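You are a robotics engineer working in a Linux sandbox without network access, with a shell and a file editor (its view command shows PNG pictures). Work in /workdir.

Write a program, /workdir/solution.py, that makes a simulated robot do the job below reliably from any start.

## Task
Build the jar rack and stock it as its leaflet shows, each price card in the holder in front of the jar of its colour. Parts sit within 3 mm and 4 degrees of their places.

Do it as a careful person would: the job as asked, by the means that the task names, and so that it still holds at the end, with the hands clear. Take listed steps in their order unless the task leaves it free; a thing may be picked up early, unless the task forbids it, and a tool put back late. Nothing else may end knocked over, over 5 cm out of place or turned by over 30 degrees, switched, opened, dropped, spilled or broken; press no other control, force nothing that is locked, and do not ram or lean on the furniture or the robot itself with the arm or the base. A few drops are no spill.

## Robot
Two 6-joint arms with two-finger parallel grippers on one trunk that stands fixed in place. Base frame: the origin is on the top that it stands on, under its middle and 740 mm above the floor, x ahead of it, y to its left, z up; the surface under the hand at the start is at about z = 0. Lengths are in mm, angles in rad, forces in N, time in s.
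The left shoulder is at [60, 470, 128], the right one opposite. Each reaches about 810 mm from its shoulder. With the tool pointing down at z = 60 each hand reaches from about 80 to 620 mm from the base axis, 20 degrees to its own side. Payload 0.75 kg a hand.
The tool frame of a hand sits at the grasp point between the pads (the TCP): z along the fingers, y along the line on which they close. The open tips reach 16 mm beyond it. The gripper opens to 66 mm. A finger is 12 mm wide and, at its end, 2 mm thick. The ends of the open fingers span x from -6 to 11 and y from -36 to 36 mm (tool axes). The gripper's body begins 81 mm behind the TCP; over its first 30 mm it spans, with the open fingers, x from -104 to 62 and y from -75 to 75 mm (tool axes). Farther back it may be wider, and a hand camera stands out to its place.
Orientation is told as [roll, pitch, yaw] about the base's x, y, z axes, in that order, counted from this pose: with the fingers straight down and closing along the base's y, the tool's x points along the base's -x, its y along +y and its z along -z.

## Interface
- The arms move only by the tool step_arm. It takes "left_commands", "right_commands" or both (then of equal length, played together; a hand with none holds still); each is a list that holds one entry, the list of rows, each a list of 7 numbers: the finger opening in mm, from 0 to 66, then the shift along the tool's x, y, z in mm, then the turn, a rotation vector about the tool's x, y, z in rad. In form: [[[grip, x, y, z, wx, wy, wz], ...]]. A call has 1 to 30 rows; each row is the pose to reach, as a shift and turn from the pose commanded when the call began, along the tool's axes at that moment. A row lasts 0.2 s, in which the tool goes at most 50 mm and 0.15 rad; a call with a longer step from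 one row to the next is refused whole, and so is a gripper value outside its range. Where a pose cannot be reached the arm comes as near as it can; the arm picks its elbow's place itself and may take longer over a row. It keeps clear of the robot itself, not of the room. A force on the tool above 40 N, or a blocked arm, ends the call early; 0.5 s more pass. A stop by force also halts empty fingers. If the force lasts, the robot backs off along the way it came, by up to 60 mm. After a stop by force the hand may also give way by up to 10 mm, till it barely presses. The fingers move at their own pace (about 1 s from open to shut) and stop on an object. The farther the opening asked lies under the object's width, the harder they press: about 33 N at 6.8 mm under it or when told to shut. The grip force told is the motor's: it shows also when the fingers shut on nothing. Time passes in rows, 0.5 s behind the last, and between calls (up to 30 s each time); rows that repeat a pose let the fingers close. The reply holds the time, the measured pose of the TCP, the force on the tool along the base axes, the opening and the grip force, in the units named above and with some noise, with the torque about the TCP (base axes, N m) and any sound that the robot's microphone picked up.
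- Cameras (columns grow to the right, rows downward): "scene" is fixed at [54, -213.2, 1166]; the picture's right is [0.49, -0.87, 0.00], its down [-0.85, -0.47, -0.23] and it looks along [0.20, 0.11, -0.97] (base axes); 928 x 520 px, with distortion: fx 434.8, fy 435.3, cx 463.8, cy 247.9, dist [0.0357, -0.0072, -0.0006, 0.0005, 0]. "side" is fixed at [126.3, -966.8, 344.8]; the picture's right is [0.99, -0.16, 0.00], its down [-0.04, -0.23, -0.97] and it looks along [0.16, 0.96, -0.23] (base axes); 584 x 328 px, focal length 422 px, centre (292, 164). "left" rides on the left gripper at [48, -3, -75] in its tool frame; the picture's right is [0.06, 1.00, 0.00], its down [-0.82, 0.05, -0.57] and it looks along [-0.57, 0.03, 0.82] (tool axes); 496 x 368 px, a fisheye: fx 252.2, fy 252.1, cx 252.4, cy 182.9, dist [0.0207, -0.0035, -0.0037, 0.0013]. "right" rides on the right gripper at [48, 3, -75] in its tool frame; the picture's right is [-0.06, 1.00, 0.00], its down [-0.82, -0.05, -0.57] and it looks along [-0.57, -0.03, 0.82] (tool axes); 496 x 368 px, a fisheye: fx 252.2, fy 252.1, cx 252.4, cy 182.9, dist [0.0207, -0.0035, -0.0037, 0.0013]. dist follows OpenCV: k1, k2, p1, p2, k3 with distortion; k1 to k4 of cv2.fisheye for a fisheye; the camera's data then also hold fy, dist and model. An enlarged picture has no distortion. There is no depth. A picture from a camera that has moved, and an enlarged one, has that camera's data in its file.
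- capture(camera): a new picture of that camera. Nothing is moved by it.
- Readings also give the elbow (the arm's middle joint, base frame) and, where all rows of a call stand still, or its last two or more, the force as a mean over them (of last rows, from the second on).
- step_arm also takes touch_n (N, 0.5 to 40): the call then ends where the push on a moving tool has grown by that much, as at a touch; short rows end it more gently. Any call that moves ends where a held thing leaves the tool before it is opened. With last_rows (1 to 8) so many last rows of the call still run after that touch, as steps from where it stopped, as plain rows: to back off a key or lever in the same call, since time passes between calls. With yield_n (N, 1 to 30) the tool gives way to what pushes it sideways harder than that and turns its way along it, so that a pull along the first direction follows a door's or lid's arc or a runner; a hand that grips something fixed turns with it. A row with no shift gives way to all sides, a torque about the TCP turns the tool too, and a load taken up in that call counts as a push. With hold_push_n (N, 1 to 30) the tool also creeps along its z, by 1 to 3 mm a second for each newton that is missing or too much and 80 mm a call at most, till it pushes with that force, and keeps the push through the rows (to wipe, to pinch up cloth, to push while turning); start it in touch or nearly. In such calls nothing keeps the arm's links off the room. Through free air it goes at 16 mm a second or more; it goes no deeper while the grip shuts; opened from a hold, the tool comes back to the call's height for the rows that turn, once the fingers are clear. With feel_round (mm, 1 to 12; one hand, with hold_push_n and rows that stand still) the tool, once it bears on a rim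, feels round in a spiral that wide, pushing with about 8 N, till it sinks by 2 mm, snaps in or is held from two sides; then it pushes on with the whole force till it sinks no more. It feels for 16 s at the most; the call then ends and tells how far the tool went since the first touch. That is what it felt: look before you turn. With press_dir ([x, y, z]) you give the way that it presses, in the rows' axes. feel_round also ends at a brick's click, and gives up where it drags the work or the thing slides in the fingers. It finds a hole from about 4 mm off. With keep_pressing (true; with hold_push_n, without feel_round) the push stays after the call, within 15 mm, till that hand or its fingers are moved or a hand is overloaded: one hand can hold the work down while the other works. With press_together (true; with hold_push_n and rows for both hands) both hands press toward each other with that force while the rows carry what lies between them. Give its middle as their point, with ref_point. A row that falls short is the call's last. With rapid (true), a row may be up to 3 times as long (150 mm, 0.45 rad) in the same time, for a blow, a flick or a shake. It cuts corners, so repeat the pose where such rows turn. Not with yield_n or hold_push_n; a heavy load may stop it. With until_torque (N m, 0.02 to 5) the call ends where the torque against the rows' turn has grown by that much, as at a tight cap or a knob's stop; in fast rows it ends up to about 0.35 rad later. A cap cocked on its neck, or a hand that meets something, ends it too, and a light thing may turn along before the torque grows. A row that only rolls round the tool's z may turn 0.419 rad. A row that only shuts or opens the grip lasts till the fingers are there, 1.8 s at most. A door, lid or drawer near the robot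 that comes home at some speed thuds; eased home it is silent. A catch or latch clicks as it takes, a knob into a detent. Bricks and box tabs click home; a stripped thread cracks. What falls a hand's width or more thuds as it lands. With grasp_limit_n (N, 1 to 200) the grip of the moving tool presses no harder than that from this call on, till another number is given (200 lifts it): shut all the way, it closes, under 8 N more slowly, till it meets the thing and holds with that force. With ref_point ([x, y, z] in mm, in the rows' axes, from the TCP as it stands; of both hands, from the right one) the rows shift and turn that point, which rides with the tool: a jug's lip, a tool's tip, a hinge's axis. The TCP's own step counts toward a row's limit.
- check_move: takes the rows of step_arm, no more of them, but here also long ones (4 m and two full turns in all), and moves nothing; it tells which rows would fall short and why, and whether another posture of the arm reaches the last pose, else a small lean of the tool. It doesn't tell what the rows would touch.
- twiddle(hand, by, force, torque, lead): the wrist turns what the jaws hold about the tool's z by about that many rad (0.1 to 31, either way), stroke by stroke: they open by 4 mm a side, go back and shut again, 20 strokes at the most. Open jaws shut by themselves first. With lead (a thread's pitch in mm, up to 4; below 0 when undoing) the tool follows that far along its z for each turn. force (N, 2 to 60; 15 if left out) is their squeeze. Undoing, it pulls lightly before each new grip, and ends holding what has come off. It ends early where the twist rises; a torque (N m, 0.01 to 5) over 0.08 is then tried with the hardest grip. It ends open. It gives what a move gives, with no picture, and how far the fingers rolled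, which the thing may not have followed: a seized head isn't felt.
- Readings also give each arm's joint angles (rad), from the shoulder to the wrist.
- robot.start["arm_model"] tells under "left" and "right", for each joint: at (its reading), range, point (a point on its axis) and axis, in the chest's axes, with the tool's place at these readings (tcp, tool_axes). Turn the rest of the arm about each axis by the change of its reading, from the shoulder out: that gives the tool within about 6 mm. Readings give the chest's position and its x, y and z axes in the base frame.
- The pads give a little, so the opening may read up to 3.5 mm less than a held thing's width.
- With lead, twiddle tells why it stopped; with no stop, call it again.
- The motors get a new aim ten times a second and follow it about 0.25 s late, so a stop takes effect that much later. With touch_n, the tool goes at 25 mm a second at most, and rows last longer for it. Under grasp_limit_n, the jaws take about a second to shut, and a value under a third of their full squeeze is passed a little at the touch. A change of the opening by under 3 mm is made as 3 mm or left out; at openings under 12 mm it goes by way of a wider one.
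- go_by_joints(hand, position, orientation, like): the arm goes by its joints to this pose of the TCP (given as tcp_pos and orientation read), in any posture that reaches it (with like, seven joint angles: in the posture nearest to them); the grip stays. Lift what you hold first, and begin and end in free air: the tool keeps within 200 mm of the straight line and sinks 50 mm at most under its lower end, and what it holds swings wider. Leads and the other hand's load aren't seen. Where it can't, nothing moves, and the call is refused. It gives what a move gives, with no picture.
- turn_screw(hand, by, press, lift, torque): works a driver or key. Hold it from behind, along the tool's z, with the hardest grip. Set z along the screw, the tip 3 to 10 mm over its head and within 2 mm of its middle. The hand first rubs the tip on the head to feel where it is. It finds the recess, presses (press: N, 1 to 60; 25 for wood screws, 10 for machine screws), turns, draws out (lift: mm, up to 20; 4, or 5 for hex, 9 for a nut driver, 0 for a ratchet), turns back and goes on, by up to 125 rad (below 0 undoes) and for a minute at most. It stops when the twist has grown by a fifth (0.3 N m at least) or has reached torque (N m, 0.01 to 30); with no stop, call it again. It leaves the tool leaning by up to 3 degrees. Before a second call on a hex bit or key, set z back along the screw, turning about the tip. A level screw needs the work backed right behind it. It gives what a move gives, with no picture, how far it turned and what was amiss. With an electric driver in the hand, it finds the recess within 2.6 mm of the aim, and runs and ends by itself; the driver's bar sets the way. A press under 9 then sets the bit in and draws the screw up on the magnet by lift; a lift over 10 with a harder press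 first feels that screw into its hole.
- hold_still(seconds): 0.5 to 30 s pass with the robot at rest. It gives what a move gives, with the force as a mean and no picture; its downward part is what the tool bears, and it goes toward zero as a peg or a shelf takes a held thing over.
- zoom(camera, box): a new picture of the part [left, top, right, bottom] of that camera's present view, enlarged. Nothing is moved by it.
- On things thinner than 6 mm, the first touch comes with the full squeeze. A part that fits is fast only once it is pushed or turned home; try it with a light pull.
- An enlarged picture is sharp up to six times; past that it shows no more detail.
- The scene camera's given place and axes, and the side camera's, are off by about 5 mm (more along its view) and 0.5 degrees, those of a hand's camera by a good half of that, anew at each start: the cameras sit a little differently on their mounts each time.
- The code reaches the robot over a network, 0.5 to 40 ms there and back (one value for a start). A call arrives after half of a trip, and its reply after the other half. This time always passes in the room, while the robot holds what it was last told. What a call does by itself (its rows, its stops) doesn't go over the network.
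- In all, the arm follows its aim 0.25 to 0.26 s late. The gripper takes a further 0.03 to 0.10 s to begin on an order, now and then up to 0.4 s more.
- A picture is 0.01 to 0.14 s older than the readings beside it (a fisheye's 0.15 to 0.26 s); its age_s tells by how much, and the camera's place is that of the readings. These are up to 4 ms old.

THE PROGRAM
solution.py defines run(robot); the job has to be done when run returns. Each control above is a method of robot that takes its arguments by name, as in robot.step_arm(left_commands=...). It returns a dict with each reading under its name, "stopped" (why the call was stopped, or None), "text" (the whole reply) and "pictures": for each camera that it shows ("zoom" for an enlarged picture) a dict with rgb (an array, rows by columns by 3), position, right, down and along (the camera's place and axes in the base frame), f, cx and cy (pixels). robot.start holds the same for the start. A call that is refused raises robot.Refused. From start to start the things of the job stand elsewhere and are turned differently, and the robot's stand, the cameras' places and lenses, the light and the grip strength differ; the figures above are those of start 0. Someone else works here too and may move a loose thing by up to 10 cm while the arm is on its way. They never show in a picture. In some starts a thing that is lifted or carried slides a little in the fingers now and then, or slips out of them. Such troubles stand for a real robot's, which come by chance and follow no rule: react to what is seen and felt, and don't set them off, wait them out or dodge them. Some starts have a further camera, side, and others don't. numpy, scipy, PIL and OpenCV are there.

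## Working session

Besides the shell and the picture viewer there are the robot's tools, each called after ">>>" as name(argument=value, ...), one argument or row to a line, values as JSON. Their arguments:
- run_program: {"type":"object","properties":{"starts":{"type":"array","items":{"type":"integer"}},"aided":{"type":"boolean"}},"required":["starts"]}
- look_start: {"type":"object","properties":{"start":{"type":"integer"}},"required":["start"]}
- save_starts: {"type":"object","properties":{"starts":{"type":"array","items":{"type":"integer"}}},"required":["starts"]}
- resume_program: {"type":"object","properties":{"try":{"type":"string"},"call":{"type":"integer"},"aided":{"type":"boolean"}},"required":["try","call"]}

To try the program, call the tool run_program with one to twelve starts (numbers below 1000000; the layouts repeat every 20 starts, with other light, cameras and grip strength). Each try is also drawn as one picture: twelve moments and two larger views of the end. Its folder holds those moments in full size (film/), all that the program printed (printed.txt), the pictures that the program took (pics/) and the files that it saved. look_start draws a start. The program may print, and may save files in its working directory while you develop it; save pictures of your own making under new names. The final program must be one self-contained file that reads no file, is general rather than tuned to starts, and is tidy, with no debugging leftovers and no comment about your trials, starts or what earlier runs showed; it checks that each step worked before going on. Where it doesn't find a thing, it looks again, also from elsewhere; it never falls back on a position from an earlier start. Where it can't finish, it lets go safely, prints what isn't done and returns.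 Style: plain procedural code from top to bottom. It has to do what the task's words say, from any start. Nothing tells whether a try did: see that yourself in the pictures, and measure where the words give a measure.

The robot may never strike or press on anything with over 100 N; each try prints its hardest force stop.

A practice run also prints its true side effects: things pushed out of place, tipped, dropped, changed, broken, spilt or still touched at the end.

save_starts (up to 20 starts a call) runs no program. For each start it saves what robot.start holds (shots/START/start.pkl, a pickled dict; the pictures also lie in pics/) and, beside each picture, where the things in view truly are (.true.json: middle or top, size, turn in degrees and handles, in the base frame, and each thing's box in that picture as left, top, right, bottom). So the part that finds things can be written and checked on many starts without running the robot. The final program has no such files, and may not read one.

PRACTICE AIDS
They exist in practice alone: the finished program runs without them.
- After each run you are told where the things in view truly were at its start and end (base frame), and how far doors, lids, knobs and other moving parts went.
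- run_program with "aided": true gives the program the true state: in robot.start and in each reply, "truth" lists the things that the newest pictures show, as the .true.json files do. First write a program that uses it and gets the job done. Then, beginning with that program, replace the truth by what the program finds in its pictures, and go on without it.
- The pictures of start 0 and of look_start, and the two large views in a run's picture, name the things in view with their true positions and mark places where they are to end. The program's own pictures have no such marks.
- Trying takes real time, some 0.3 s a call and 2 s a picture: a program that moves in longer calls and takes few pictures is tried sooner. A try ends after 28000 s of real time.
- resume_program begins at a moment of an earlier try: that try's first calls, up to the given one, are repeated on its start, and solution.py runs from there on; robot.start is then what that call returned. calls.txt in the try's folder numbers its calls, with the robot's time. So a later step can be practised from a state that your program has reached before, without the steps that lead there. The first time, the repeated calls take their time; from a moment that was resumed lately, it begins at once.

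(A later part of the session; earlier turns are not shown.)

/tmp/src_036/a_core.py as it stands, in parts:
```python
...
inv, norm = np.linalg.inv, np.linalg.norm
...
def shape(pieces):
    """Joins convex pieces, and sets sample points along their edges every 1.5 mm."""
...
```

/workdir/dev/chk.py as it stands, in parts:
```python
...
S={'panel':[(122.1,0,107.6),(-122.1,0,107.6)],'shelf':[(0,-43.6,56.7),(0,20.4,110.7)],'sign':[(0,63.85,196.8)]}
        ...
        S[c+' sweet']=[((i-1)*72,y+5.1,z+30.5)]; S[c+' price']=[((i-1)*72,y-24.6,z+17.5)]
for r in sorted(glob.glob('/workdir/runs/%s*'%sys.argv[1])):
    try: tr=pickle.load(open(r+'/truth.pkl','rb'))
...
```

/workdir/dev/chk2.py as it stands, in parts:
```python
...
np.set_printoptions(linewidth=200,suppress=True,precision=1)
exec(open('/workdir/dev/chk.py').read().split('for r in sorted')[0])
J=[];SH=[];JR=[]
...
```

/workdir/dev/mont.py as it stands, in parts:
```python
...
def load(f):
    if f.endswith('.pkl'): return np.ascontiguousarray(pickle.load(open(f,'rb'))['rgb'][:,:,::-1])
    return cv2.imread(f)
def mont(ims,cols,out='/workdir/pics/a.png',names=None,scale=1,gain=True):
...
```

>>> run_program(
  starts=[80,81,82,83,84,85,86,87,88,89,90,91],
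  aided=false,
)

```text
start 80: the program ran to its end; ended at 1756 s after 1095 calls; force stops 0; side effects: none; picture: runs/036_start80/film.png
truly, at the start (base frame, mm): jar rack base middle [227.0, 83.0, 15.0], turned 167.0 degrees; stepped side panel middle [535.0, 296.0, 104.0], turned -90.0 degrees; stepped side panel middle [535.0, 226.0, 104.0], turned -90.0 degrees; jar shelf middle [219.0, 369.0, 9.0], turned -92.0 degrees; jar shelf middle [344.0, 392.0, 9.0], turned -94.0 degrees; rack sign middle [475.0, 19.0, 36.0], turned -73.0 degrees; red sweet jar middle [320.0, -273.0, 30.0], turned -97.0 degrees; red price card middle [435.0, -336.0, 25.0], turned -90.0 degrees; yellow sweet jar middle [334.0, -81.0, 30.0], turned -112.0 degrees; yellow price card middle [478.0, -336.0, 25.0], turned -90.0 degrees; green sweet jar middle [216.0, -150.0, 30.0], turned -72.0 degrees; green price card middle [436.0, -200.0, 25.0], turned -90.0 degrees; purple sweet jar middle [143.0, -339.0, 30.0], turned -73.0 degrees; purple price card middle [478.0, -268.0, 25.0], turned -90.0 degrees; pink sweet jar middle [306.0, -381.0, 30.0], turned -84.0 degrees; pink price card middle [435.0, -268.0, 25.0], turned -90.0 degrees
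truly, at the end (base frame, mm): jar rack base middle [227.0, 83.0, 15.0], turned 167.0 degrees; stepped side panel middle [108.0, 110.0, 108.0], turned 167.0 degrees; stepped side panel middle [346.0, 56.0, 108.0], turned 167.0 degrees; jar shelf middle [237.0, 126.0, 57.0], turned 167.0 degrees; jar shelf middle [223.0, 63.0, 111.0], turned 167.0 degrees; rack sign middle [212.0, 21.0, 197.0], turned 167.0 degrees; red sweet jar middle [306.0, 105.0, 86.0], turned -143.0 degrees; red price card middle [312.0, 134.0, 73.0], turned 167.0 degrees; yellow sweet jar middle [236.0, 121.0, 86.0], turned -168.0 degrees; yellow price card middle [242.0, 150.0, 73.0], turned 167.0 degrees; green sweet jar middle [165.0, 136.0, 86.0], turned 35.0 degrees; green price card middle [173.0, 166.0, 73.0], turned 167.0 degrees; purple sweet jar middle [291.0, 42.0, 140.0], turned 140.0 degrees; purple price card middle [299.0, 71.0, 127.0], turned 167.0 degrees; pink sweet jar middle [222.0, 59.0, 140.0], turned -7.0 degrees; pink price card middle [228.0, 88.0, 127.0], turned 167.0 degrees
The rack is built and stocked.

start 81: the program ran to its end; ended at 1048 s after 762 calls; force stops 0; side effects: none; picture: runs/036_start81/film.png
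truly, at the start (base frame, mm): jar rack base middle [257.0, -76.0, 15.0], turned -174.0 degrees; stepped side panel middle [542.0, 226.0, 104.0], turned -120.0 degrees; stepped side panel middle [506.0, 165.0, 104.0], turned -120.0 degrees; jar shelf middle [133.0, 295.0, 9.0], turned 162.0 degrees; jar shelf middle [346.0, 224.0, 9.0], turned -95.0 degrees; rack sign middle [489.0, -82.0, 36.0], turned -103.0 degrees; red sweet jar middle [338.0, -371.0, 30.0], turned -147.0 degrees; red price card middle [462.0, -433.0, 25.0], turned -83.0 degrees; yellow sweet jar middle [152.0, -269.0, 30.0], turned -115.0 degrees; yellow price card middle [504.0, -428.0, 25.0], turned -83.0 degrees; green sweet jar middle [242.0, -255.0, 30.0], turned -108.0 degrees; green price card middle [446.0, -298.0, 25.0], turned -83.0 degrees; purple sweet jar middle [198.0, -459.0, 30.0], turned -178.0 degrees; purple price card middle [496.0, -360.0, 25.0], turned -83.0 degrees; pink sweet jar middle [326.0, -481.0, 30.0], turned -121.0 degrees; pink price card middle [454.0, -365.0, 25.0], turned -83.0 degrees
truly, at the end (base frame, mm): jar rack base middle [257.0, -76.0, 15.0], turned -174.0 degrees; stepped side panel middle [136.0, -89.0, 108.0], turned -174.0 degrees; stepped side panel middle [378.0, -64.0, 108.0], turned -174.0 degrees; jar shelf middle [253.0, -33.0, 57.0], turned -174.0 degrees; jar shelf middle [259.0, -97.0, 111.0], turned -174.0 degrees; rack sign middle [263.0, -139.0, 197.0], turned -174.0 degrees; red sweet jar middle [326.0, -30.0, 86.0], turned 24.0 degrees; red price card middle [323.0, -1.0, 73.0], turned -174.0 degrees; yellow sweet jar middle [253.0, -38.0, 86.0], turned -20.0 degrees; yellow price card middle [251.0, -9.0, 73.0], turned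 -174.0 degrees; green sweet jar middle [182.0, -45.0, 86.0], turned 46.0 degrees; green price card middle [179.0, -16.0, 73.0], turned -174.0 degrees; purple sweet jar middle [332.0, -95.0, 140.0], turned -63.0 degrees; purple price card middle [329.0, -65.0, 127.0], turned -174.0 degrees; pink sweet jar middle [260.0, -102.0, 140.0], turned 80.0 degrees; pink price card middle [257.0, -72.0, 127.0], turned -174.0 degrees
The shelf 1 has slid in the fingers.
The shelf 1 has slid in the fingers.
The shelf 2 has slid in the fingers.
The rack is built and stocked.

start 82: the program ran to its end; ended at 1279 s after 944 calls; force stops 0; side effects: none; picture: runs/036_start82/film.png
truly, at the start (base frame, mm): jar rack base middle [245.0, -20.0, 15.0], turned 157.0 degrees; stepped side panel middle [526.0, 247.0, 104.0], turned -97.0 degrees; stepped side panel middle [517.0, 178.0, 104.0], turned -97.0 degrees; jar shelf middle [326.0, 360.0, 9.0], turned 83.0 degrees; jar shelf middle [581.0, 339.0, 9.0], turned -3.0 degrees; rack sign middle [472.0, -17.0, 36.0], turned -80.0 degrees; red sweet jar middle [320.0, -335.0, 30.0], turned -95.0 degrees; red price card middle [419.0, -382.0, 25.0], turned -100.0 degrees; yellow sweet jar middle [198.0, -248.0, 30.0], turned -125.0 degrees; yellow price card middle [461.0, -389.0, 25.0], turned -100.0 degrees; green sweet jar middle [307.0, -202.0, 30.0], turned -110.0 degrees; green price card middle [442.0, -248.0, 25.0], turned -100.0 degrees; purple sweet jar middle [235.0, -433.0, 30.0], turned -71.0 degrees; purple price card middle [473.0, -322.0, 25.0], turned -100.0 degrees; pink sweet jar middle [312.0, -416.0, 30.0], turned -145.0 degrees; pink price card middle [430.0, -315.0, 25.0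], turned -100.0 degrees
truly, at the end (base frame, mm): jar rack base middle [245.0, -20.0, 15.0], turned 157.0 degrees; stepped side panel middle [132.0, 27.0, 108.0], turned 157.0 degrees; stepped side panel middle [357.0, -67.0, 108.0], turned 157.0 degrees; jar shelf middle [237.0, -39.0, 111.0], turned 157.0 degrees; jar shelf middle [262.0, 21.0, 57.0], turned 157.0 degrees; rack sign middle [221.0, -79.0, 197.0], turned 157.0 degrees; red sweet jar middle [326.0, -12.0, 86.0], turned -161.0 degrees; red price card middle [338.0, 16.0, 73.0], turned 157.0 degrees; yellow sweet jar middle [259.0, 17.0, 86.0], turned -105.0 degrees; yellow price card middle [271.0, 43.0, 73.0], turned 157.0 degrees; green sweet jar middle [193.0, 44.0, 86.0], turned 20.0 degrees; green price card middle [204.0, 71.0, 73.0], turned 157.0 degrees; purple sweet jar middle [301.0, -73.0, 140.0], turned -33.0 degrees; purple price card middle [313.0, -44.0, 127.0], turned 157.0 degrees; pink sweet jar middle [235.0, -45.0, 140.0], turned -138.0 degrees; pink price card middle [246.0, -16.0, 127.0], turned 157.0 degrees
Setback: the shelf 1 is not where it was.
The rack is built and stocked.

start 83: the program ran to its end; ended at 1289 s after 886 calls; force stops 0; side effects: none; picture: runs/036_start83/film.png
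truly, at the start (base frame, mm): jar rack base middle [238.0, -155.0, 15.0], turned -170.0 degrees; stepped side panel middle [558.0, 171.0, 104.0], turned -81.0 degrees; stepped side panel middle [569.0, 102.0, 104.0], turned -81.0 degrees; jar shelf middle [126.0, 233.0, 9.0], turned 61.0 degrees; jar shelf middle [401.0, 187.0, 9.0], turned -91.0 degrees; rack sign middle [482.0, -115.0, 36.0], turned -96.0 degrees; red sweet jar middle [310.0, -403.0, 30.0], turned -89.0 degrees; red price card middle [404.0, -488.0, 25.0], turned -90.0 degrees; yellow sweet jar middle [176.0, -347.0, 30.0], turned -92.0 degrees; yellow price card middle [447.0, -488.0, 25.0], turned -90.0 degrees; green sweet jar middle [320.0, -334.0, 30.0], turned 94.0 degrees; green price card middle [403.0, -352.0, 25.0], turned -90.0 degrees; purple sweet jar middle [262.0, -528.0, 30.0], turned 34.0 degrees; purple price card middle [446.0, -420.0, 25.0], turned -90.0 degrees; pink sweet jar middle [342.0, -507.0, 30.0], turned -75.0 degrees; pink price card middle [404.0, -420.0, 25.0], turned -90.0 degrees
truly, at the end (base frame, mm): jar rack base middle [239.0, -156.0, 15.0], turned -170.0 degrees; stepped side panel middle [119.0, -178.0, 108.0], turned -170.0 degrees; stepped side panel middle [359.0, -135.0, 108.0], turned -170.0 degrees; jar shelf middle [243.0, -177.0, 111.0], turned -170.0 degrees; jar shelf middle [231.0, -113.0, 57.0], turned -170.0 degrees; rack sign middle [250.0, -219.0, 197.0], turned -170.0 degrees; red sweet jar middle [304.0, -106.0, 86.0], turned -78.0 degrees; red price card middle [298.0, -77.0, 73.0], turned -170.0 degrees; yellow sweet jar middle [232.0, -118.0, 86.0], turned -6.0 degrees; yellow price card middle [227.0, -90.0, 73.0], turned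 -170.0 degrees; green sweet jar middle [161.0, -131.0, 86.0], turned -91.0 degrees; green price card middle [156.0, -102.0, 73.0], turned -170.0 degrees; purple sweet jar middle [315.0, -168.0, 140.0], turned 107.0 degrees; purple price card middle [309.0, -140.0, 127.0], turned -170.0 degrees; pink sweet jar middle [244.0, -182.0, 140.0], turned 160.0 degrees; pink price card middle [239.0, -152.0, 127.0], turned -170.0 degrees
Setback: the shelf 1 is not where it was.
Setback: the shelf 1 is not where it was.
The rack is built and stocked.

start 84: the program ran to its end; ended at 1271 s after 941 calls; force stops 0; side effects: none; picture: runs/036_start84/film.png
truly, at the start (base frame, mm): jar rack base middle [303.0, -20.0, 15.0], turned 49.0 degrees; stepped side panel middle [519.0, 295.0, 104.0], turned -68.0 degrees; stepped side panel middle [545.0, 230.0, 104.0], turned -68.0 degrees; jar shelf middle [206.0, 388.0, 9.0], turned 83.0 degrees; jar shelf middle [336.0, 328.0, 9.0], turned -105.0 degrees; rack sign middle [526.0, -1.0, 36.0], turned -93.0 degrees; red sweet jar middle [339.0, -296.0, 30.0], turned -87.0 degrees; red price card middle [447.0, -383.0, 25.0], turned -97.0 degrees; yellow sweet jar middle [236.0, -247.0, 30.0], turned -96.0 degrees; yellow price card middle [489.0, -388.0, 25.0], turned -97.0 degrees; green sweet jar middle [351.0, -223.0, 30.0], turned -83.0 degrees; green price card middle [463.0, -248.0, 25.0], turned -97.0 degrees; purple sweet jar middle [182.0, -370.0, 30.0], turned -124.0 degrees; purple price card middle [497.0, -320.0, 25.0], turned -97.0 degrees; pink sweet jar middle [357.0, -369.0, 30.0], turned 84.0 degrees; pink price card middle [455.0, -315.0, 25.0], turned -97.0 degrees
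truly, at the end (base frame, mm): jar rack base middle [303.0, -20.0, 15.0], turned 49.0 degrees; stepped side panel middle [383.0, 72.0, 108.0], turned 49.0 degrees; stepped side panel middle [223.0, -112.0, 108.0], turned 49.0 degrees; jar shelf middle [288.0, -7.0, 111.0], turned 49.0 degrees; jar shelf middle [336.0, -49.0, 57.0], turned 49.0 degrees; rack sign middle [255.0, 22.0, 197.0], turned 49.0 degrees; red sweet jar middle [285.0, -101.0, 86.0], turned -50.0 degrees; red price card middle [307.0, -120.0, 73.0], turned 49.0 degrees; yellow sweet jar middle [333.0, -46.0, 86.0], turned 104.0 degrees; yellow price card middle [354.0, -66.0, 73.0], turned 49.0 degrees; green sweet jar middle [380.0, 9.0, 86.0], turned -65.0 degrees; green price card middle [402.0, -12.0, 73.0], turned 49.0 degrees; purple sweet jar middle [237.0, -57.0, 140.0], turned 166.0 degrees; purple price card middle [259.0, -78.0, 127.0], turned 49.0 degrees; pink sweet jar middle [285.0, -3.0, 140.0], turned 149.0 degrees; pink price card middle [306.0, -23.0, 127.0], turned 49.0 degrees
Setback: the shelf 2 is not where it was.
Setback: the shelf 2 is not where it was.
The rack is built and stocked.

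start 85: the program ran to its end; ended at 1229 s after 862 calls; force stops 0; side effects: none; picture: runs/036_start85/film.png
truly, at the start (base frame, mm): jar rack base middle [317.0, -6.0, 15.0], turned 88.0 degrees; stepped side panel middle [530.0, 260.0, 104.0], turned -86.0 degrees; stepped side panel middle [535.0, 190.0, 104.0], turned -86.0 degrees; jar shelf middle [230.0, 402.0, 9.0], turned 77.0 degrees; jar shelf middle [361.0, 338.0, 9.0], turned -93.0 degrees; rack sign middle [454.0, -68.0, 36.0], turned -82.0 degrees; red sweet jar middle [329.0, -304.0, 30.0], turned -105.0 degrees; red price card middle [405.0, -410.0, 25.0], turned -85.0 degrees; yellow sweet jar middle [177.0, -193.0, 30.0], turned -115.0 degrees; yellow price card middle [448.0, -406.0, 25.0], turned -85.0 degrees; green sweet jar middle [250.0, -224.0, 30.0], turned -115.0 degrees; green price card middle [394.0, -274.0, 25.0], turned -85.0 degrees; purple sweet jar middle [134.0, -319.0, 30.0], turned 72.0 degrees; purple price card middle [442.0, -339.0, 25.0], turned -85.0 degrees; pink sweet jar middle [312.0, -391.0, 30.0], turned -111.0 degrees; pink price card middle [399.0, -342.0, 25.0], turned -85.0 degrees
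truly, at the end (base frame, mm): jar rack base middle [317.0, -6.0, 15.0], turned 88.0 degrees; stepped side panel middle [321.0, 115.0, 108.0], turned 88.0 degrees; stepped side panel middle [313.0, -128.0, 108.0], turned 88.0 degrees; jar shelf middle [361.0, -8.0, 57.0], turned 88.0 degrees; jar shelf middle [297.0, -5.0, 111.0], turned 88.0 degrees; rack sign middle [254.0, -4.0, 197.0], turned 88.0 degrees; red sweet jar middle [354.0, -79.0, 86.0], turned -47.0 degrees; red price card middle [384.0, -81.0, 73.0], turned 88.0 degrees; yellow sweet jar middle [356.0, -9.0, 86.0], turned -87.0 degrees; yellow price card middle [386.0, -9.0, 73.0], turned 89.0 degrees; green sweet jar middle [359.0, 63.0, 86.0], turned 108.0 degrees; green price card middle [388.0, 62.0, 73.0], turned 88.0 degrees; purple sweet jar middle [289.0, -77.0, 140.0], turned -50.0 degrees; purple price card middle [319.0, -79.0, 127.0], turned 88.0 degrees; pink sweet jar middle [292.0, -5.0, 140.0], turned -84.0 degrees; pink price card middle [321.0, -7.0, 127.0], turned 88.0 degrees
The rack is built and stocked.

start 86: the program ran to its end; ended at 1023 s after 761 calls; force stops 0; side effects: none; picture: runs/036_start86/film.png
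truly, at the start (base frame, mm): jar rack base middle [194.0, -120.0, 15.0], turned -75.0 degrees; stepped side panel middle [460.0, 202.0, 104.0], turned -62.0 degrees; stepped side panel middle [493.0, 140.0, 104.0], turned -62.0 degrees; jar shelf middle [299.0, 272.0, 9.0], turned -78.0 degrees; jar shelf middle [140.0, 228.0, 9.0], turned -89.0 degrees; rack sign middle [388.0, -160.0, 36.0], turned -84.0 degrees; red sweet jar middle [340.0, -433.0, 30.0], turned -84.0 degrees; red price card middle [452.0, -485.0, 25.0], turned -92.0 degrees; yellow sweet jar middle [250.0, -334.0, 30.0], turned 162.0 degrees; yellow price card middle [494.0, -486.0, 25.0], turned -92.0 degrees; green sweet jar middle [359.0, -363.0, 30.0], turned -84.0 degrees; green price card middle [456.0, -349.0, 25.0], turned -92.0 degrees; purple sweet jar middle [212.0, -536.0, 30.0], turned -92.0 degrees; purple price card middle [496.0, -418.0, 25.0], turned -92.0 degrees; pink sweet jar middle [348.0, -545.0, 30.0], turned -101.0 degrees; pink price card middle [454.0, -417.0, 25.0], turned -92.0 degrees
truly, at the end (base frame, mm): jar rack base middle [194.0, -120.0, 15.0], turned -75.0 degrees; stepped side panel middle [227.0, -237.0, 108.0], turned -75.0 degrees; stepped side panel middle [162.0, -2.0, 108.0], turned -75.0 degrees; jar shelf middle [152.0, -130.0, 57.0], turned -75.0 degrees; jar shelf middle [214.0, -114.0, 111.0], turned -75.0 degrees; rack sign middle [256.0, -103.0, 197.0], turned -75.0 degrees; red sweet jar middle [139.0, -59.0, 86.0], turned -173.0 degrees; red price card middle [109.0, -68.0, 73.0], turned -75.0 degrees; yellow sweet jar middle [157.0, -129.0, 86.0], turned 40.0 degrees; yellow price card middle [129.0, -137.0, 73.0], turned -75.0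 degrees; green sweet jar middle [176.0, -198.0, 86.0], turned -159.0 degrees; green price card middle [148.0, -206.0, 73.0], turned -74.0 degrees; purple sweet jar middle [199.0, -43.0, 140.0], turned 115.0 degrees; purple price card middle [171.0, -51.0, 127.0], turned -75.0 degrees; pink sweet jar middle [218.0, -112.0, 140.0], turned 50.0 degrees; pink price card middle [190.0, -120.0, 127.0], turned -75.0 degrees
The purple jar has slid in the fingers.
The rack is built and stocked.

start 87: the program ran to its end; ended at 1049 s after 762 calls; force stops 0; side effects: none; picture: runs/036_start87/film.png
truly, at the start (base frame, mm): jar rack base middle [229.0, -33.0, 15.0], turned 112.0 degrees; stepped side panel middle [541.0, 292.0, 104.0], turned -104.0 degrees; stepped side panel middle [524.0, 225.0, 104.0], turned -104.0 degrees; jar shelf middle [255.0, 333.0, 9.0], turned -89.0 degrees; jar shelf middle [351.0, 360.0, 9.0], turned -86.0 degrees; rack sign middle [469.0, -19.0, 36.0], turned -97.0 degrees; red sweet jar middle [340.0, -338.0, 30.0], turned -89.0 degrees; red price card middle [470.0, -366.0, 25.0], turned -68.0 degrees; yellow sweet jar middle [198.0, -239.0, 30.0], turned 88.0 degrees; yellow price card middle [509.0, -350.0, 25.0], turned -68.0 degrees; green sweet jar middle [333.0, -259.0, 30.0], turned -79.0 degrees; green price card middle [418.0, -240.0, 25.0], turned -68.0 degrees; purple sweet jar middle [169.0, -323.0, 30.0], turned 12.0 degrees; purple price card middle [484.0, -287.0, 25.0], turned -68.0 degrees; pink sweet jar middle [253.0, -404.0, 30.0], turned -76.0 degrees; pink price card middle [444.0, -303.0, 25.0], turned -68.0 degrees
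truly, at the end (base frame, mm): jar rack base middle [229.0, -33.0, 15.0], turned 112.0 degrees; stepped side panel middle [183.0, 80.0, 108.0], turned 112.0 degrees; stepped side panel middle [275.0, -146.0, 108.0], turned 112.0 degrees; jar shelf middle [210.0, -41.0, 111.0], turned 112.0 degrees; jar shelf middle [270.0, -16.0, 57.0], turned 112.0 degrees; rack sign middle [171.0, -57.0, 197.0], turned 112.0 degrees; red sweet jar middle [292.0, -85.0, 86.0], turned 27.0 degrees; red price card middle [320.0, -74.0, 73.0], turned 112.0 degrees; yellow sweet jar middle [266.0, -18.0, 86.0], turned 171.0 degrees; yellow price card middle [293.0, -7.0, 73.0], turned 112.0 degrees; green sweet jar middle [238.0, 49.0, 86.0], turned -101.0 degrees; green price card middle [266.0, 60.0, 73.0], turned 112.0 degrees; purple sweet jar middle [232.0, -110.0, 140.0], turned -80.0 degrees; purple price card middle [260.0, -98.0, 127.0], turned 112.0 degrees; pink sweet jar middle [206.0, -43.0, 140.0], turned -114.0 degrees; pink price card middle [233.0, -31.0, 127.0], turned 112.0 degrees
The panel 1 has slid in the fingers.
The rack is built and stocked.

start 88: the program ran to its end; ended at 1686 s after 1284 calls; force stops 0; side effects: none; picture: runs/036_start88/film.png
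truly, at the start (base frame, mm): jar rack base middle [223.0, -2.0, 15.0], turned -168.0 degrees; stepped side panel middle [557.0, 267.0, 104.0], turned -105.0 degrees; stepped side panel middle [539.0, 200.0, 104.0], turned -105.0 degrees; jar shelf middle [216.0, 377.0, 9.0], turned 96.0 degrees; jar shelf middle [363.0, 351.0, 9.0], turned -100.0 degrees; rack sign middle [476.0, -47.0, 36.0], turned -82.0 degrees; red sweet jar middle [338.0, -304.0, 30.0], turned -79.0 degrees; red price card middle [394.0, -373.0, 25.0], turned -89.0 degrees; yellow sweet jar middle [253.0, -160.0, 30.0], turned -68.0 degrees; yellow price card middle [437.0, -373.0, 25.0], turned -89.0 degrees; green sweet jar middle [298.0, -230.0, 30.0], turned -96.0 degrees; green price card middle [393.0, -237.0, 25.0], turned -89.0 degrees; purple sweet jar middle [182.0, -351.0, 30.0], turned 129.0 degrees; purple price card middle [436.0, -305.0, 25.0], turned -89.0 degrees; pink sweet jar middle [291.0, -436.0, 30.0], turned -77.0 degrees; pink price card middle [394.0, -305.0, 25.0], turned -89.0 degrees
truly, at the end (base frame, mm): jar rack base middle [223.0, -2.0, 15.0], turned -168.0 degrees; stepped side panel middle [103.0, -26.0, 108.0], turned -168.0 degrees; stepped side panel middle [342.0, 23.0, 108.0], turned -168.0 degrees; jar shelf middle [213.0, 40.0, 57.0], turned -168.0 degrees; jar shelf middle [227.0, -22.0, 111.0], turned -168.0 degrees; rack sign middle [235.0, -64.0, 197.0], turned -168.0 degrees; red sweet jar middle [284.0, 50.0, 86.0], turned -127.0 degrees; red price card middle [278.0, 79.0, 73.0], turned -168.0 degrees; yellow sweet jar middle [214.0, 36.0, 86.0], turned 63.0 degrees; yellow price card middle [208.0, 65.0, 73.0], turned -168.0 degrees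; green sweet jar middle [144.0, 21.0, 86.0], turned -159.0 degrees; green price card middle [137.0, 50.0, 73.0], turned -168.0 degrees; purple sweet jar middle [299.0, -12.0, 140.0], turned 34.0 degrees; purple price card middle [293.0, 16.0, 127.0], turned -168.0 degrees; pink sweet jar middle [228.0, -26.0, 140.0], turned 130.0 degrees; pink price card middle [223.0, 2.0, 127.0], turned -168.0 degrees
The rack is built and stocked.

start 89: the program ran to its end; ended at 1279 s after 955 calls; force stops 0; side effects: none; picture: runs/036_start89/film.png
truly, at the start (base frame, mm): jar rack base middle [254.0, -64.0, 15.0], turned 129.0 degrees; stepped side panel middle [523.0, 192.0, 104.0], turned -97.0 degrees; stepped side panel middle [514.0, 122.0, 104.0], turned -97.0 degrees; jar shelf middle [197.0, 260.0, 9.0], turned -107.0 degrees; jar shelf middle [337.0, 275.0, 9.0], turned -80.0 degrees; rack sign middle [471.0, -102.0, 36.0], turned -98.0 degrees; red sweet jar middle [345.0, -354.0, 30.0], turned -120.0 degrees; red price card middle [437.0, -435.0, 25.0], turned -95.0 degrees; yellow sweet jar middle [196.0, -282.0, 30.0], turned -91.0 degrees; yellow price card middle [480.0, -439.0, 25.0], turned -95.0 degrees; green sweet jar middle [378.0, -277.0, 30.0], turned -100.0 degrees; green price card middle [449.0, -300.0, 25.0], turned -95.0 degrees; purple sweet jar middle [183.0, -398.0, 30.0], turned -78.0 degrees; purple price card middle [486.0, -371.0, 25.0], turned -95.0 degrees; pink sweet jar middle [304.0, -439.0, 30.0], turned -118.0 degrees; pink price card middle [443.0, -368.0, 25.0], turned -95.0 degrees
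truly, at the end (base frame, mm): jar rack base middle [257.0, -63.0, 15.0], turned 130.0 degrees; stepped side panel middle [178.0, 31.0, 108.0], turned 130.0 degrees; stepped side panel middle [336.0, -155.0, 108.0], turned 131.0 degrees; jar shelf middle [242.0, -75.0, 111.0], turned 130.0 degrees; jar shelf middle [291.0, -34.0, 57.0], turned 130.0 degrees; rack sign middle [209.0, -104.0, 197.0], turned 130.0 degrees; red sweet jar middle [335.0, -92.0, 86.0], turned -19.0 degrees; red price card middle [357.0, -72.0, 73.0], turned 130.0 degrees; yellow sweet jar middle [288.0, -36.0, 86.0], turned -140.0 degrees; yellow price card middle [310.0, -17.0, 73.0], turned 130.0 degrees; green sweet jar middle [241.0, 18.0, 86.0], turned -149.0 degrees; green price card middle [263.0, 37.0, 73.0], turned 130.0 degrees; purple sweet jar middle [285.0, -133.0, 140.0], turned -37.0 degrees; purple price card middle [308.0, -114.0, 127.0], turned 131.0 degrees; pink sweet jar middle [238.0, -78.0, 140.0], turned 178.0 degrees; pink price card middle [261.0, -59.0, 127.0], turned 131.0 degrees
The rack is built and stocked.

start 90: the program ran to its end; ended at 1218 s after 859 calls; force stops 0; side effects: none; picture: runs/036_start90/film.png
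truly, at the start (base frame, mm): jar rack base middle [204.0, -25.0, 15.0], turned 96.0 degrees; stepped side panel middle [502.0, 255.0, 104.0], turned -63.0 degrees; stepped side panel middle [534.0, 192.0, 104.0], turned -63.0 degrees; jar shelf middle [172.0, 292.0, 9.0], turned -101.0 degrees; jar shelf middle [325.0, 352.0, 9.0], turned -71.0 degrees; rack sign middle [420.0, -13.0, 36.0], turned -66.0 degrees; red sweet jar middle [346.0, -294.0, 30.0], turned -90.0 degrees; red price card middle [416.0, -345.0, 25.0], turned -117.0 degrees; yellow sweet jar middle [197.0, -232.0, 30.0], turned -93.0 degrees; yellow price card middle [454.0, -365.0, 25.0], turned -117.0 degrees; green sweet jar middle [311.0, -221.0, 30.0], turned 110.0 degrees; green price card middle [478.0, -224.0, 25.0], turned -117.0 degrees; purple sweet jar middle [104.0, -292.0, 30.0], turned 62.0 degrees; purple price card middle [485.0, -304.0, 25.0], turned -117.0 degrees; pink sweet jar middle [318.0, -425.0, 30.0], turned -100.0 degrees; pink price card middle [447.0, -285.0, 25.0], turned -117.0 degrees
truly, at the end (base frame, mm): jar rack base middle [204.0, -25.0, 15.0], turned 96.0 degrees; stepped side panel middle [190.0, 96.0, 108.0], turned 96.0 degrees; stepped side panel middle [218.0, -146.0, 108.0], turned 96.0 degrees; jar shelf middle [247.0, -20.0, 57.0], turned 96.0 degrees; jar shelf middle [185.0, -26.0, 111.0], turned 96.0 degrees; rack sign middle [141.0, -31.0, 197.0], turned 96.0 degrees; red sweet jar middle [250.0, -91.0, 86.0], turned 141.0 degrees; red price card middle [280.0, -89.0, 73.0], turned 97.0 degrees; yellow sweet jar middle [242.0, -19.0, 86.0], turned -23.0 degrees; yellow price card middle [272.0, -16.0, 73.0], turned 96.0 degrees;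 green sweet jar middle [234.0, 51.0, 86.0], turned 28.0 degrees; green price card middle [263.0, 55.0, 73.0], turned 96.0 degrees; purple sweet jar middle [188.0, -98.0, 140.0], turned -65.0 degrees; purple price card middle [217.0, -96.0, 127.0], turned 96.0 degrees; pink sweet jar middle [179.0, -26.0, 140.0], turned -32.0 degrees; pink price card middle [209.0, -23.0, 127.0], turned 96.0 degrees
Setback: the shelf 2 has slipped out of the fingers.
The rack is built and stocked.

start 91: the program ran to its end; ended at 1232 s after 944 calls; force stops 0; side effects: none; picture: runs/036_start91/film.png
truly, at the start (base frame, mm): jar rack base middle [202.0, -193.0, 15.0], turned 5.0 degrees; stepped side panel middle [517.0, 209.0, 104.0], turned -110.0 degrees; stepped side panel middle [493.0, 143.0, 104.0], turned -110.0 degrees; jar shelf middle [240.0, -1.0, 9.0], turned 7.0 degrees; jar shelf middle [306.0, 224.0, 9.0], turned -87.0 degrees; rack sign middle [537.0, -72.0, 36.0], turned -58.0 degrees; red sweet jar middle [328.0, -405.0, 30.0], turned -85.0 degrees; red price card middle [473.0, -496.0, 25.0], turned -68.0 degrees; yellow sweet jar middle [180.0, -344.0, 30.0], turned -105.0 degrees; yellow price card middle [513.0, -480.0, 25.0], turned -68.0 degrees; green sweet jar middle [405.0, -239.0, 30.0], turned -91.0 degrees; green price card middle [423.0, -369.0, 25.0], turned -68.0 degrees; purple sweet jar middle [225.0, -502.0, 30.0], turned -94.0 degrees; purple price card middle [488.0, -417.0, 25.0], turned -68.0 degrees; pink sweet jar middle [322.0, -529.0, 30.0], turned -103.0 degrees; pink price card middle [448.0, -432.0, 25.0], turned -68.0 degrees
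truly, at the end (base frame, mm): jar rack base middle [202.0, -193.0, 15.0], turned 5.0 degrees; stepped side panel middle [324.0, -182.0, 108.0], turned 5.0 degrees; stepped side panel middle [80.0, -203.0, 108.0], turned 5.0 degrees; jar shelf middle [206.0, -236.0, 57.0], turned 5.0 degrees; jar shelf middle [201.0, -173.0, 111.0], turned 5.0 degrees; rack sign middle [197.0, -129.0, 197.0], turned 5.0 degrees; red sweet jar middle [134.0, -238.0, 86.0], turned 86.0 degrees; red price card middle [137.0, -267.0, 73.0], turned 5.0 degrees; yellow sweet jar middle [207.0, -231.0, 86.0], turned 170.0 degrees; yellow price card middle [209.0, -260.0, 73.0], turned 5.0 degrees; green sweet jar middle [278.0, -225.0, 86.0], turned -116.0 degrees; green price card middle [281.0, -254.0, 73.0], turned 5.0 degrees; purple sweet jar middle [129.0, -175.0, 140.0], turned -119.0 degrees; purple price card middle [131.0, -204.0, 127.0], turned 5.0 degrees; pink sweet jar middle [200.0, -167.0, 140.0], turned -82.0 degrees; pink price card middle [204.0, -197.0, 127.0], turned 5.0 degrees
The rack is built and stocked.
```

```bash
cd /workdir; ls runs/036_start80 runs/036_start80/film; ls runs/036_start80/pics | tail -6; cat dev/mont.py
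```

```text
runs/036_start80:
calls.txt
film
film.png
pics
printed.txt
solution.py

runs/036_start80/film:
00_0s.png
01_55s.png
02_141s.png
03_224s.png
04_329s.png
05_611s.png
06_722s.png
07_932s.png
08_1091s.png
09_1231s.png
10_1622s.png
11_1756s.png
991_zoom.json
991_zoom.png
993_zoom.json
993_zoom.png
994_zoom.json
994_zoom.png
import sys,cv2,pickle,numpy as np,os
def load(f):
    if f.endswith('.pkl'): return np.ascontiguousarray(pickle.load(open(f,'rb'))['rgb'][:,:,::-1])
    return cv2.imread(f)
def mont(ims,cols,out='/workdir/pics/a.png',names=None,scale=1,gain=True):
    h=max(i.shape[0] for i in ims); w=max(i.shape[1] for i in ims)
    rows=(len(ims)+cols-1)//cols
    M=np.zeros((rows*h,cols*w,3),'uint8')
    for k,i in enumerate(ims):
        if gain: i=np.clip(i*(240/max(120,np.percentile(i,99.5))),0,255).astype('uint8')
        i=i.copy()
        if names: cv2.putText(i,names[k],(4,14),0,0.5,(0,255,255),1)
        M[k//cols*h:k//cols*h+i.shape[0],k%cols*w:k%cols*w+i.shape[1]]=i
    if scale!=1: M=cv2.resize(M,None,fx=scale,fy=scale,interpolation=cv2.INTER_AREA if scale<1 else cv2.INTER_CUBIC)
    cv2.imwrite(out,M)
if __name__=='__main__':
    cols=int(sys.argv[1]); fs=sys.argv[2:]
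    mont([load(f) for f in fs],cols,names=[os.path.basename(f) for f in fs],scale=float(os.environ.get('S',1)),out=os.environ.get('O','/workdir/pics/a.png'))
```

```bash
cd /workdir; cat > dev/end036.py <<'E'
import numpy as np
# start: base x,y,yaw ; panel,panel,shelf,shelf,sign, red jar,card, yellow jar,card, green jar,card, purple jar,card, pink jar,card (x y z)
D={
80:"227 83 167|108 110 108,346 56 108,237 126 57,223 63 111,212 21 197,306 105 86,312 134 73,236 121 86,242 150 73,165 136 86,173 166 73,291 42 140,299 71 127,222 59 140,228 88 127",
81:"257 -76 -174|136 -89 108,378 -64 108,253 -33 57,259 -97 111,263 -139 197,326 -30 86,323 -1 73,253 -38 86,251 -9 73,182 -45 86,179 -16 73,332 -95 140,329 -65 127,260 -102 140,257 -72 127",
82:"245 -20 157|132 27 108,357 -67 108,237 -39 111,262 21 57,221 -79 197,326 -12 86,338 16 73,259 17 86,271 43 73,193 44 86,204 71 73,301 -73 140,313 -44 127,235 -45 140,246 -16 127",
83:"239 -156 -170|119 -178 108,359 -135 108,243 -177 111,231 -113 57,250 -219 197,304 -106 86,298 -77 73,232 -118 86,227 -90 73,161 -131 86,156 -102 73,315 -168 140,309 -140 127,244 -182 140,239 -152 127",
84:"303 -20 49|383 72 108,223 -112 108,288 -7 111,336 -49 57,255 22 197,285 -101 86,307 -120 73,333 -46 86,354 -66 73,380 9 86,402 -12 73,237 -57 140,259 -78 127,285 -3 140,306 -23 127",
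85:"317 -6 88|321 115 108,313 -128 108,361 -8 57,297 -5 111,254 -4 197,354 -79 86,384 -81 73,356 -9 86,386 -9 73,359 63 86,388 62 73,289 -77 140,319 -79 127,292 -5 140,321 -7 127",
86:"194 -120 -75|227 -237 108,162 -2 108,152 -130 57,214 -114 111,256 -103 197,139 -59 86,109 -68 73,157 -129 86,129 -137 73,176 -198 86,148 -206 73,199 -43 140,171 -51 127,218 -112 140,190 -120 127",
87:"229 -33 112|183 80 108,275 -146 108,210 -41 111,270 -16 57,171 -57 197,292 -85 86,320 -74 73,266 -18 86,293 -7 73,238 49 86,266 60 73,232 -110 140,260 -98 127,206 -43 140,233 -31 127",
88:"223 -2 -168|103 -26 108,342 23 108,213 40 57,227 -22 111,235 -64 197,284 50 86,278 79 73,214 36 86,208 65 73,144 21 86,137 50 73,299 -12 140,293 16 127,228 -26 140,223 2 127",
89:"257 -63 130|178 31 108,336 -155 108,242 -75 111,291 -34 57,209 -104 197,335 -92 86,357 -72 73,288 -36 86,310 -17 73,241 18 86,263 37 73,285 -133 140,308 -114 127,238 -78 140,261 -59 127",
90:"204 -25 96|190 96 108,218 -146 108,247 -20 57,185 -26 111,141 -31 197,250 -91 86,280 -89 73,242 -19 86,272 -16 73,234 51 86,263 55 73,188 -98 140,217 -96 127,179 -26 140,209 -23 127",
91:"202 -193 5|324 -182 108,80 -203 108,206 -236 57,201 -173 111,197 -129 197,134 -238 86,137 -267 73,207 -231 86,209 -260 73,278 -225 86,281 -254 73,129 -175 140,131 -204 127,200 -167 140,204 -197 127",
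}
exec(open('/workdir/dev/chk.py').read().split('for r in sorted')[0])
K=['panel','panel','shelf','shelf','sign']+[c+w for c in('red','yellow','green','purple','pink') for w in(' sweet',' price')]
def report(D):
  for s,t in D.items():
    b,rest=t.split('|'); x,y,a=map(float,b.split()); a=np.radians(a); R=np.array([[np.cos(a),np.sin(a),0],[-np.sin(a),np.cos(a),0],[0,0,1]])
    e=[min(np.linalg.norm(R@(np.array(p.split(),float)-[x,y,0])-q) for q in S[k]) for k,p in zip(K,rest.split(','))]
    print(s,'worst %.1f mm (%s)'%(max(e),K[int(np.argmax(e))]))
if __name__=='__main__': report(D)
E
python3 dev/end036.py
```

```text
80 worst 1.2 mm (pink sweet)
81 worst 1.6 mm (red price)
82 worst 1.9 mm (yellow sweet)
83 worst 1.2 mm (yellow price)
84 worst 1.7 mm (green price)
85 worst 1.9 mm (green sweet)
86 worst 1.8 mm (green price)
87 worst 1.5 mm (yellow sweet)
88 worst 1.6 mm (red sweet)
89 worst 2.8 mm (red price)
90 worst 2.3 mm (purple sweet)
91 worst 1.7 mm (yellow sweet)
```

```bash
cd /workdir; cat > dev/blue.py <<'E'
import sys,glob,json,os,cv2,numpy as np
from mont import mont
def show(run,D):
    ims=[];names=[]
    for s,t in D.items():
        x,y,a=map(float,t.split('|')[0].split()); a=np.radians(a); R=np.array([[np.cos(a),-np.sin(a),0],[np.sin(a),np.cos(a),0],[0,0,1]])
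        P=R@[72,5,135]+[x,y,0]; front=R@[0,-1,0]
        fs=sorted(glob.glob(f'/workdir/runs/{run}_start{s}/pics/*_zoom.png'),key=lambda f:int(os.path.basename(f).split('_')[0]))[-32:]
        best=None
        for f in fs:
            p=json.load(open(f[:-3]+'json')); d=P-p['position']; z=d@p['along']
            u=p['f']*(d@p['right'])/z+p['cx']; v=p['f']*(d@p['down'])/z+p['cy']; im=cv2.imread(f); k=p['f']/z; r=62*k
            inside=min(u,v,im.shape[1]-u,im.shape[0]-v)/r
            sc=min(inside,0.9)*3+min(k,2.5)*0.3-(d@front)/np.linalg.norm(d)
            if z>0 and (best is None or sc>=best[0]): best=(sc,f,u,v,r,im)
        _,f,u,v,r,im=best
        M=np.array([[160/r,0,160-u*160/r],[0,160/r,160-v*160/r]]); ims.append(cv2.warpAffine(im,M,(320,320),flags=cv2.INTER_CUBIC)); names.append('%d %s'%(s,os.path.basename(f)))
    mont(ims,4,names=names)
if __name__=='__main__':
    show(sys.argv[1],__import__('end'+sys.argv[1]).D)
E
python3 dev/blue.py 036; O=/workdir/pics/b.png S=0.5 python3 dev/mont.py 3 runs/036_start*/film/11_*.png
```

```text
(no output)
```

View /workdir/pics/a.png

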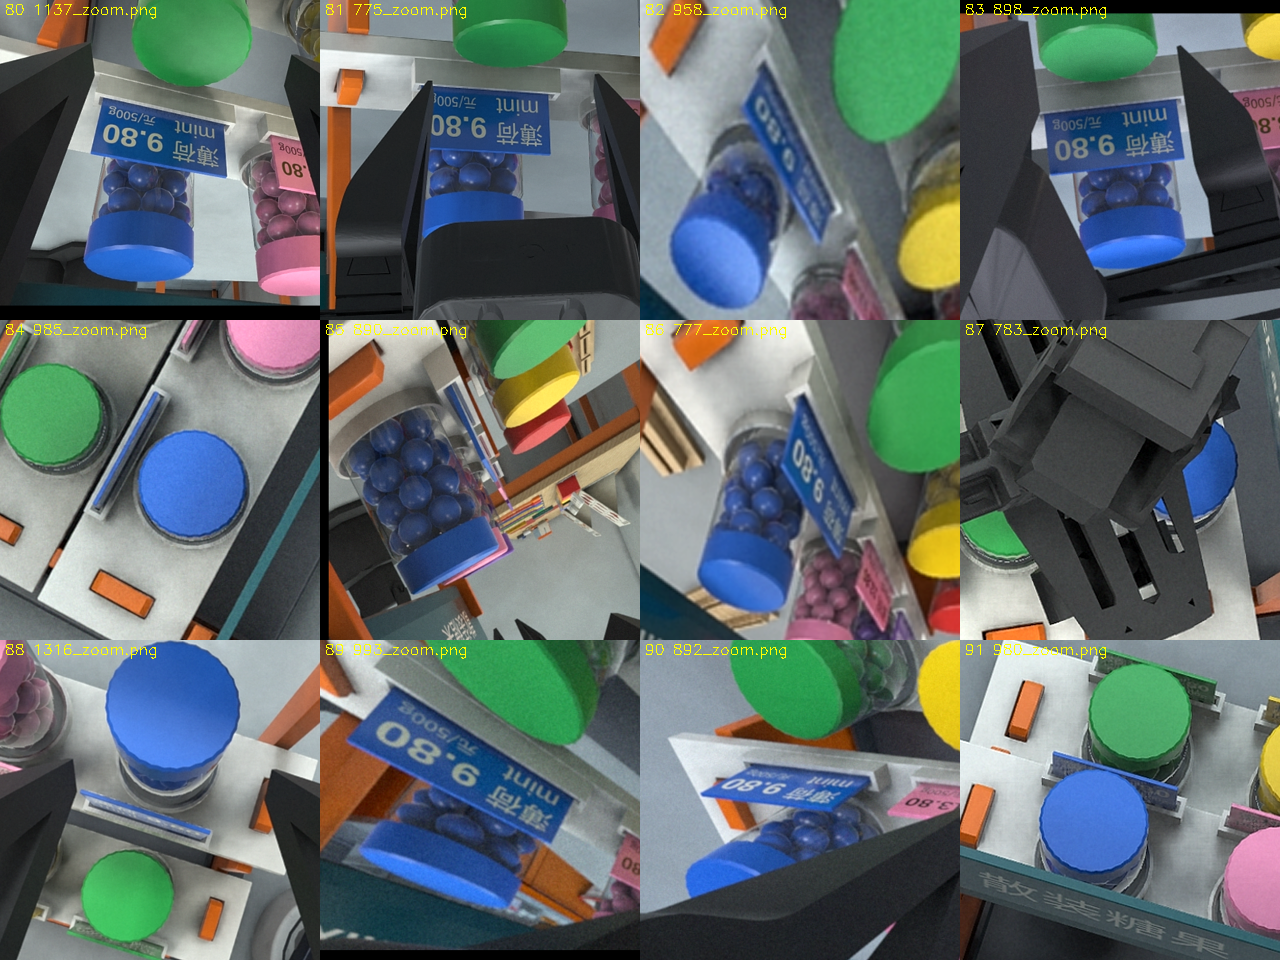

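View /workdir/pics/b.png

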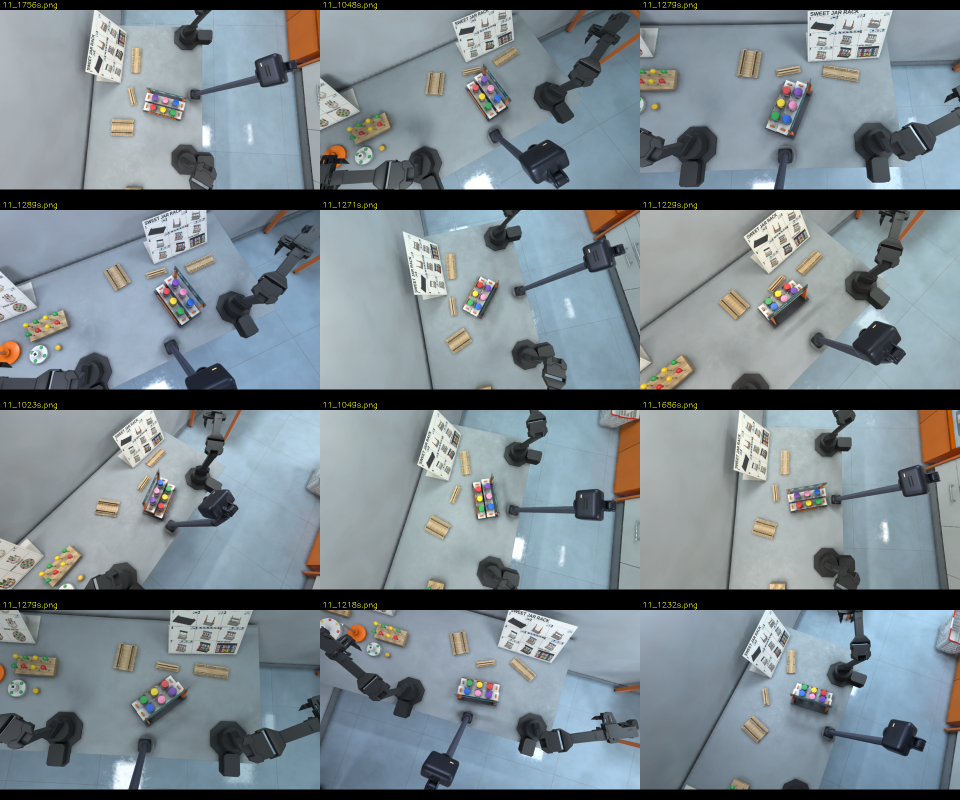

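```bash
cd /workdir; S=0.55 python3 dev/mont.py 4 $(ls runs/036_start87/pics/*_zoom.png | awk -F/ '{split($NF,a,"_"); print a[1], $0}' | sort -n | tail -16 | head -12 | cut -d' ' -f2)
```

```text
(no output)
```

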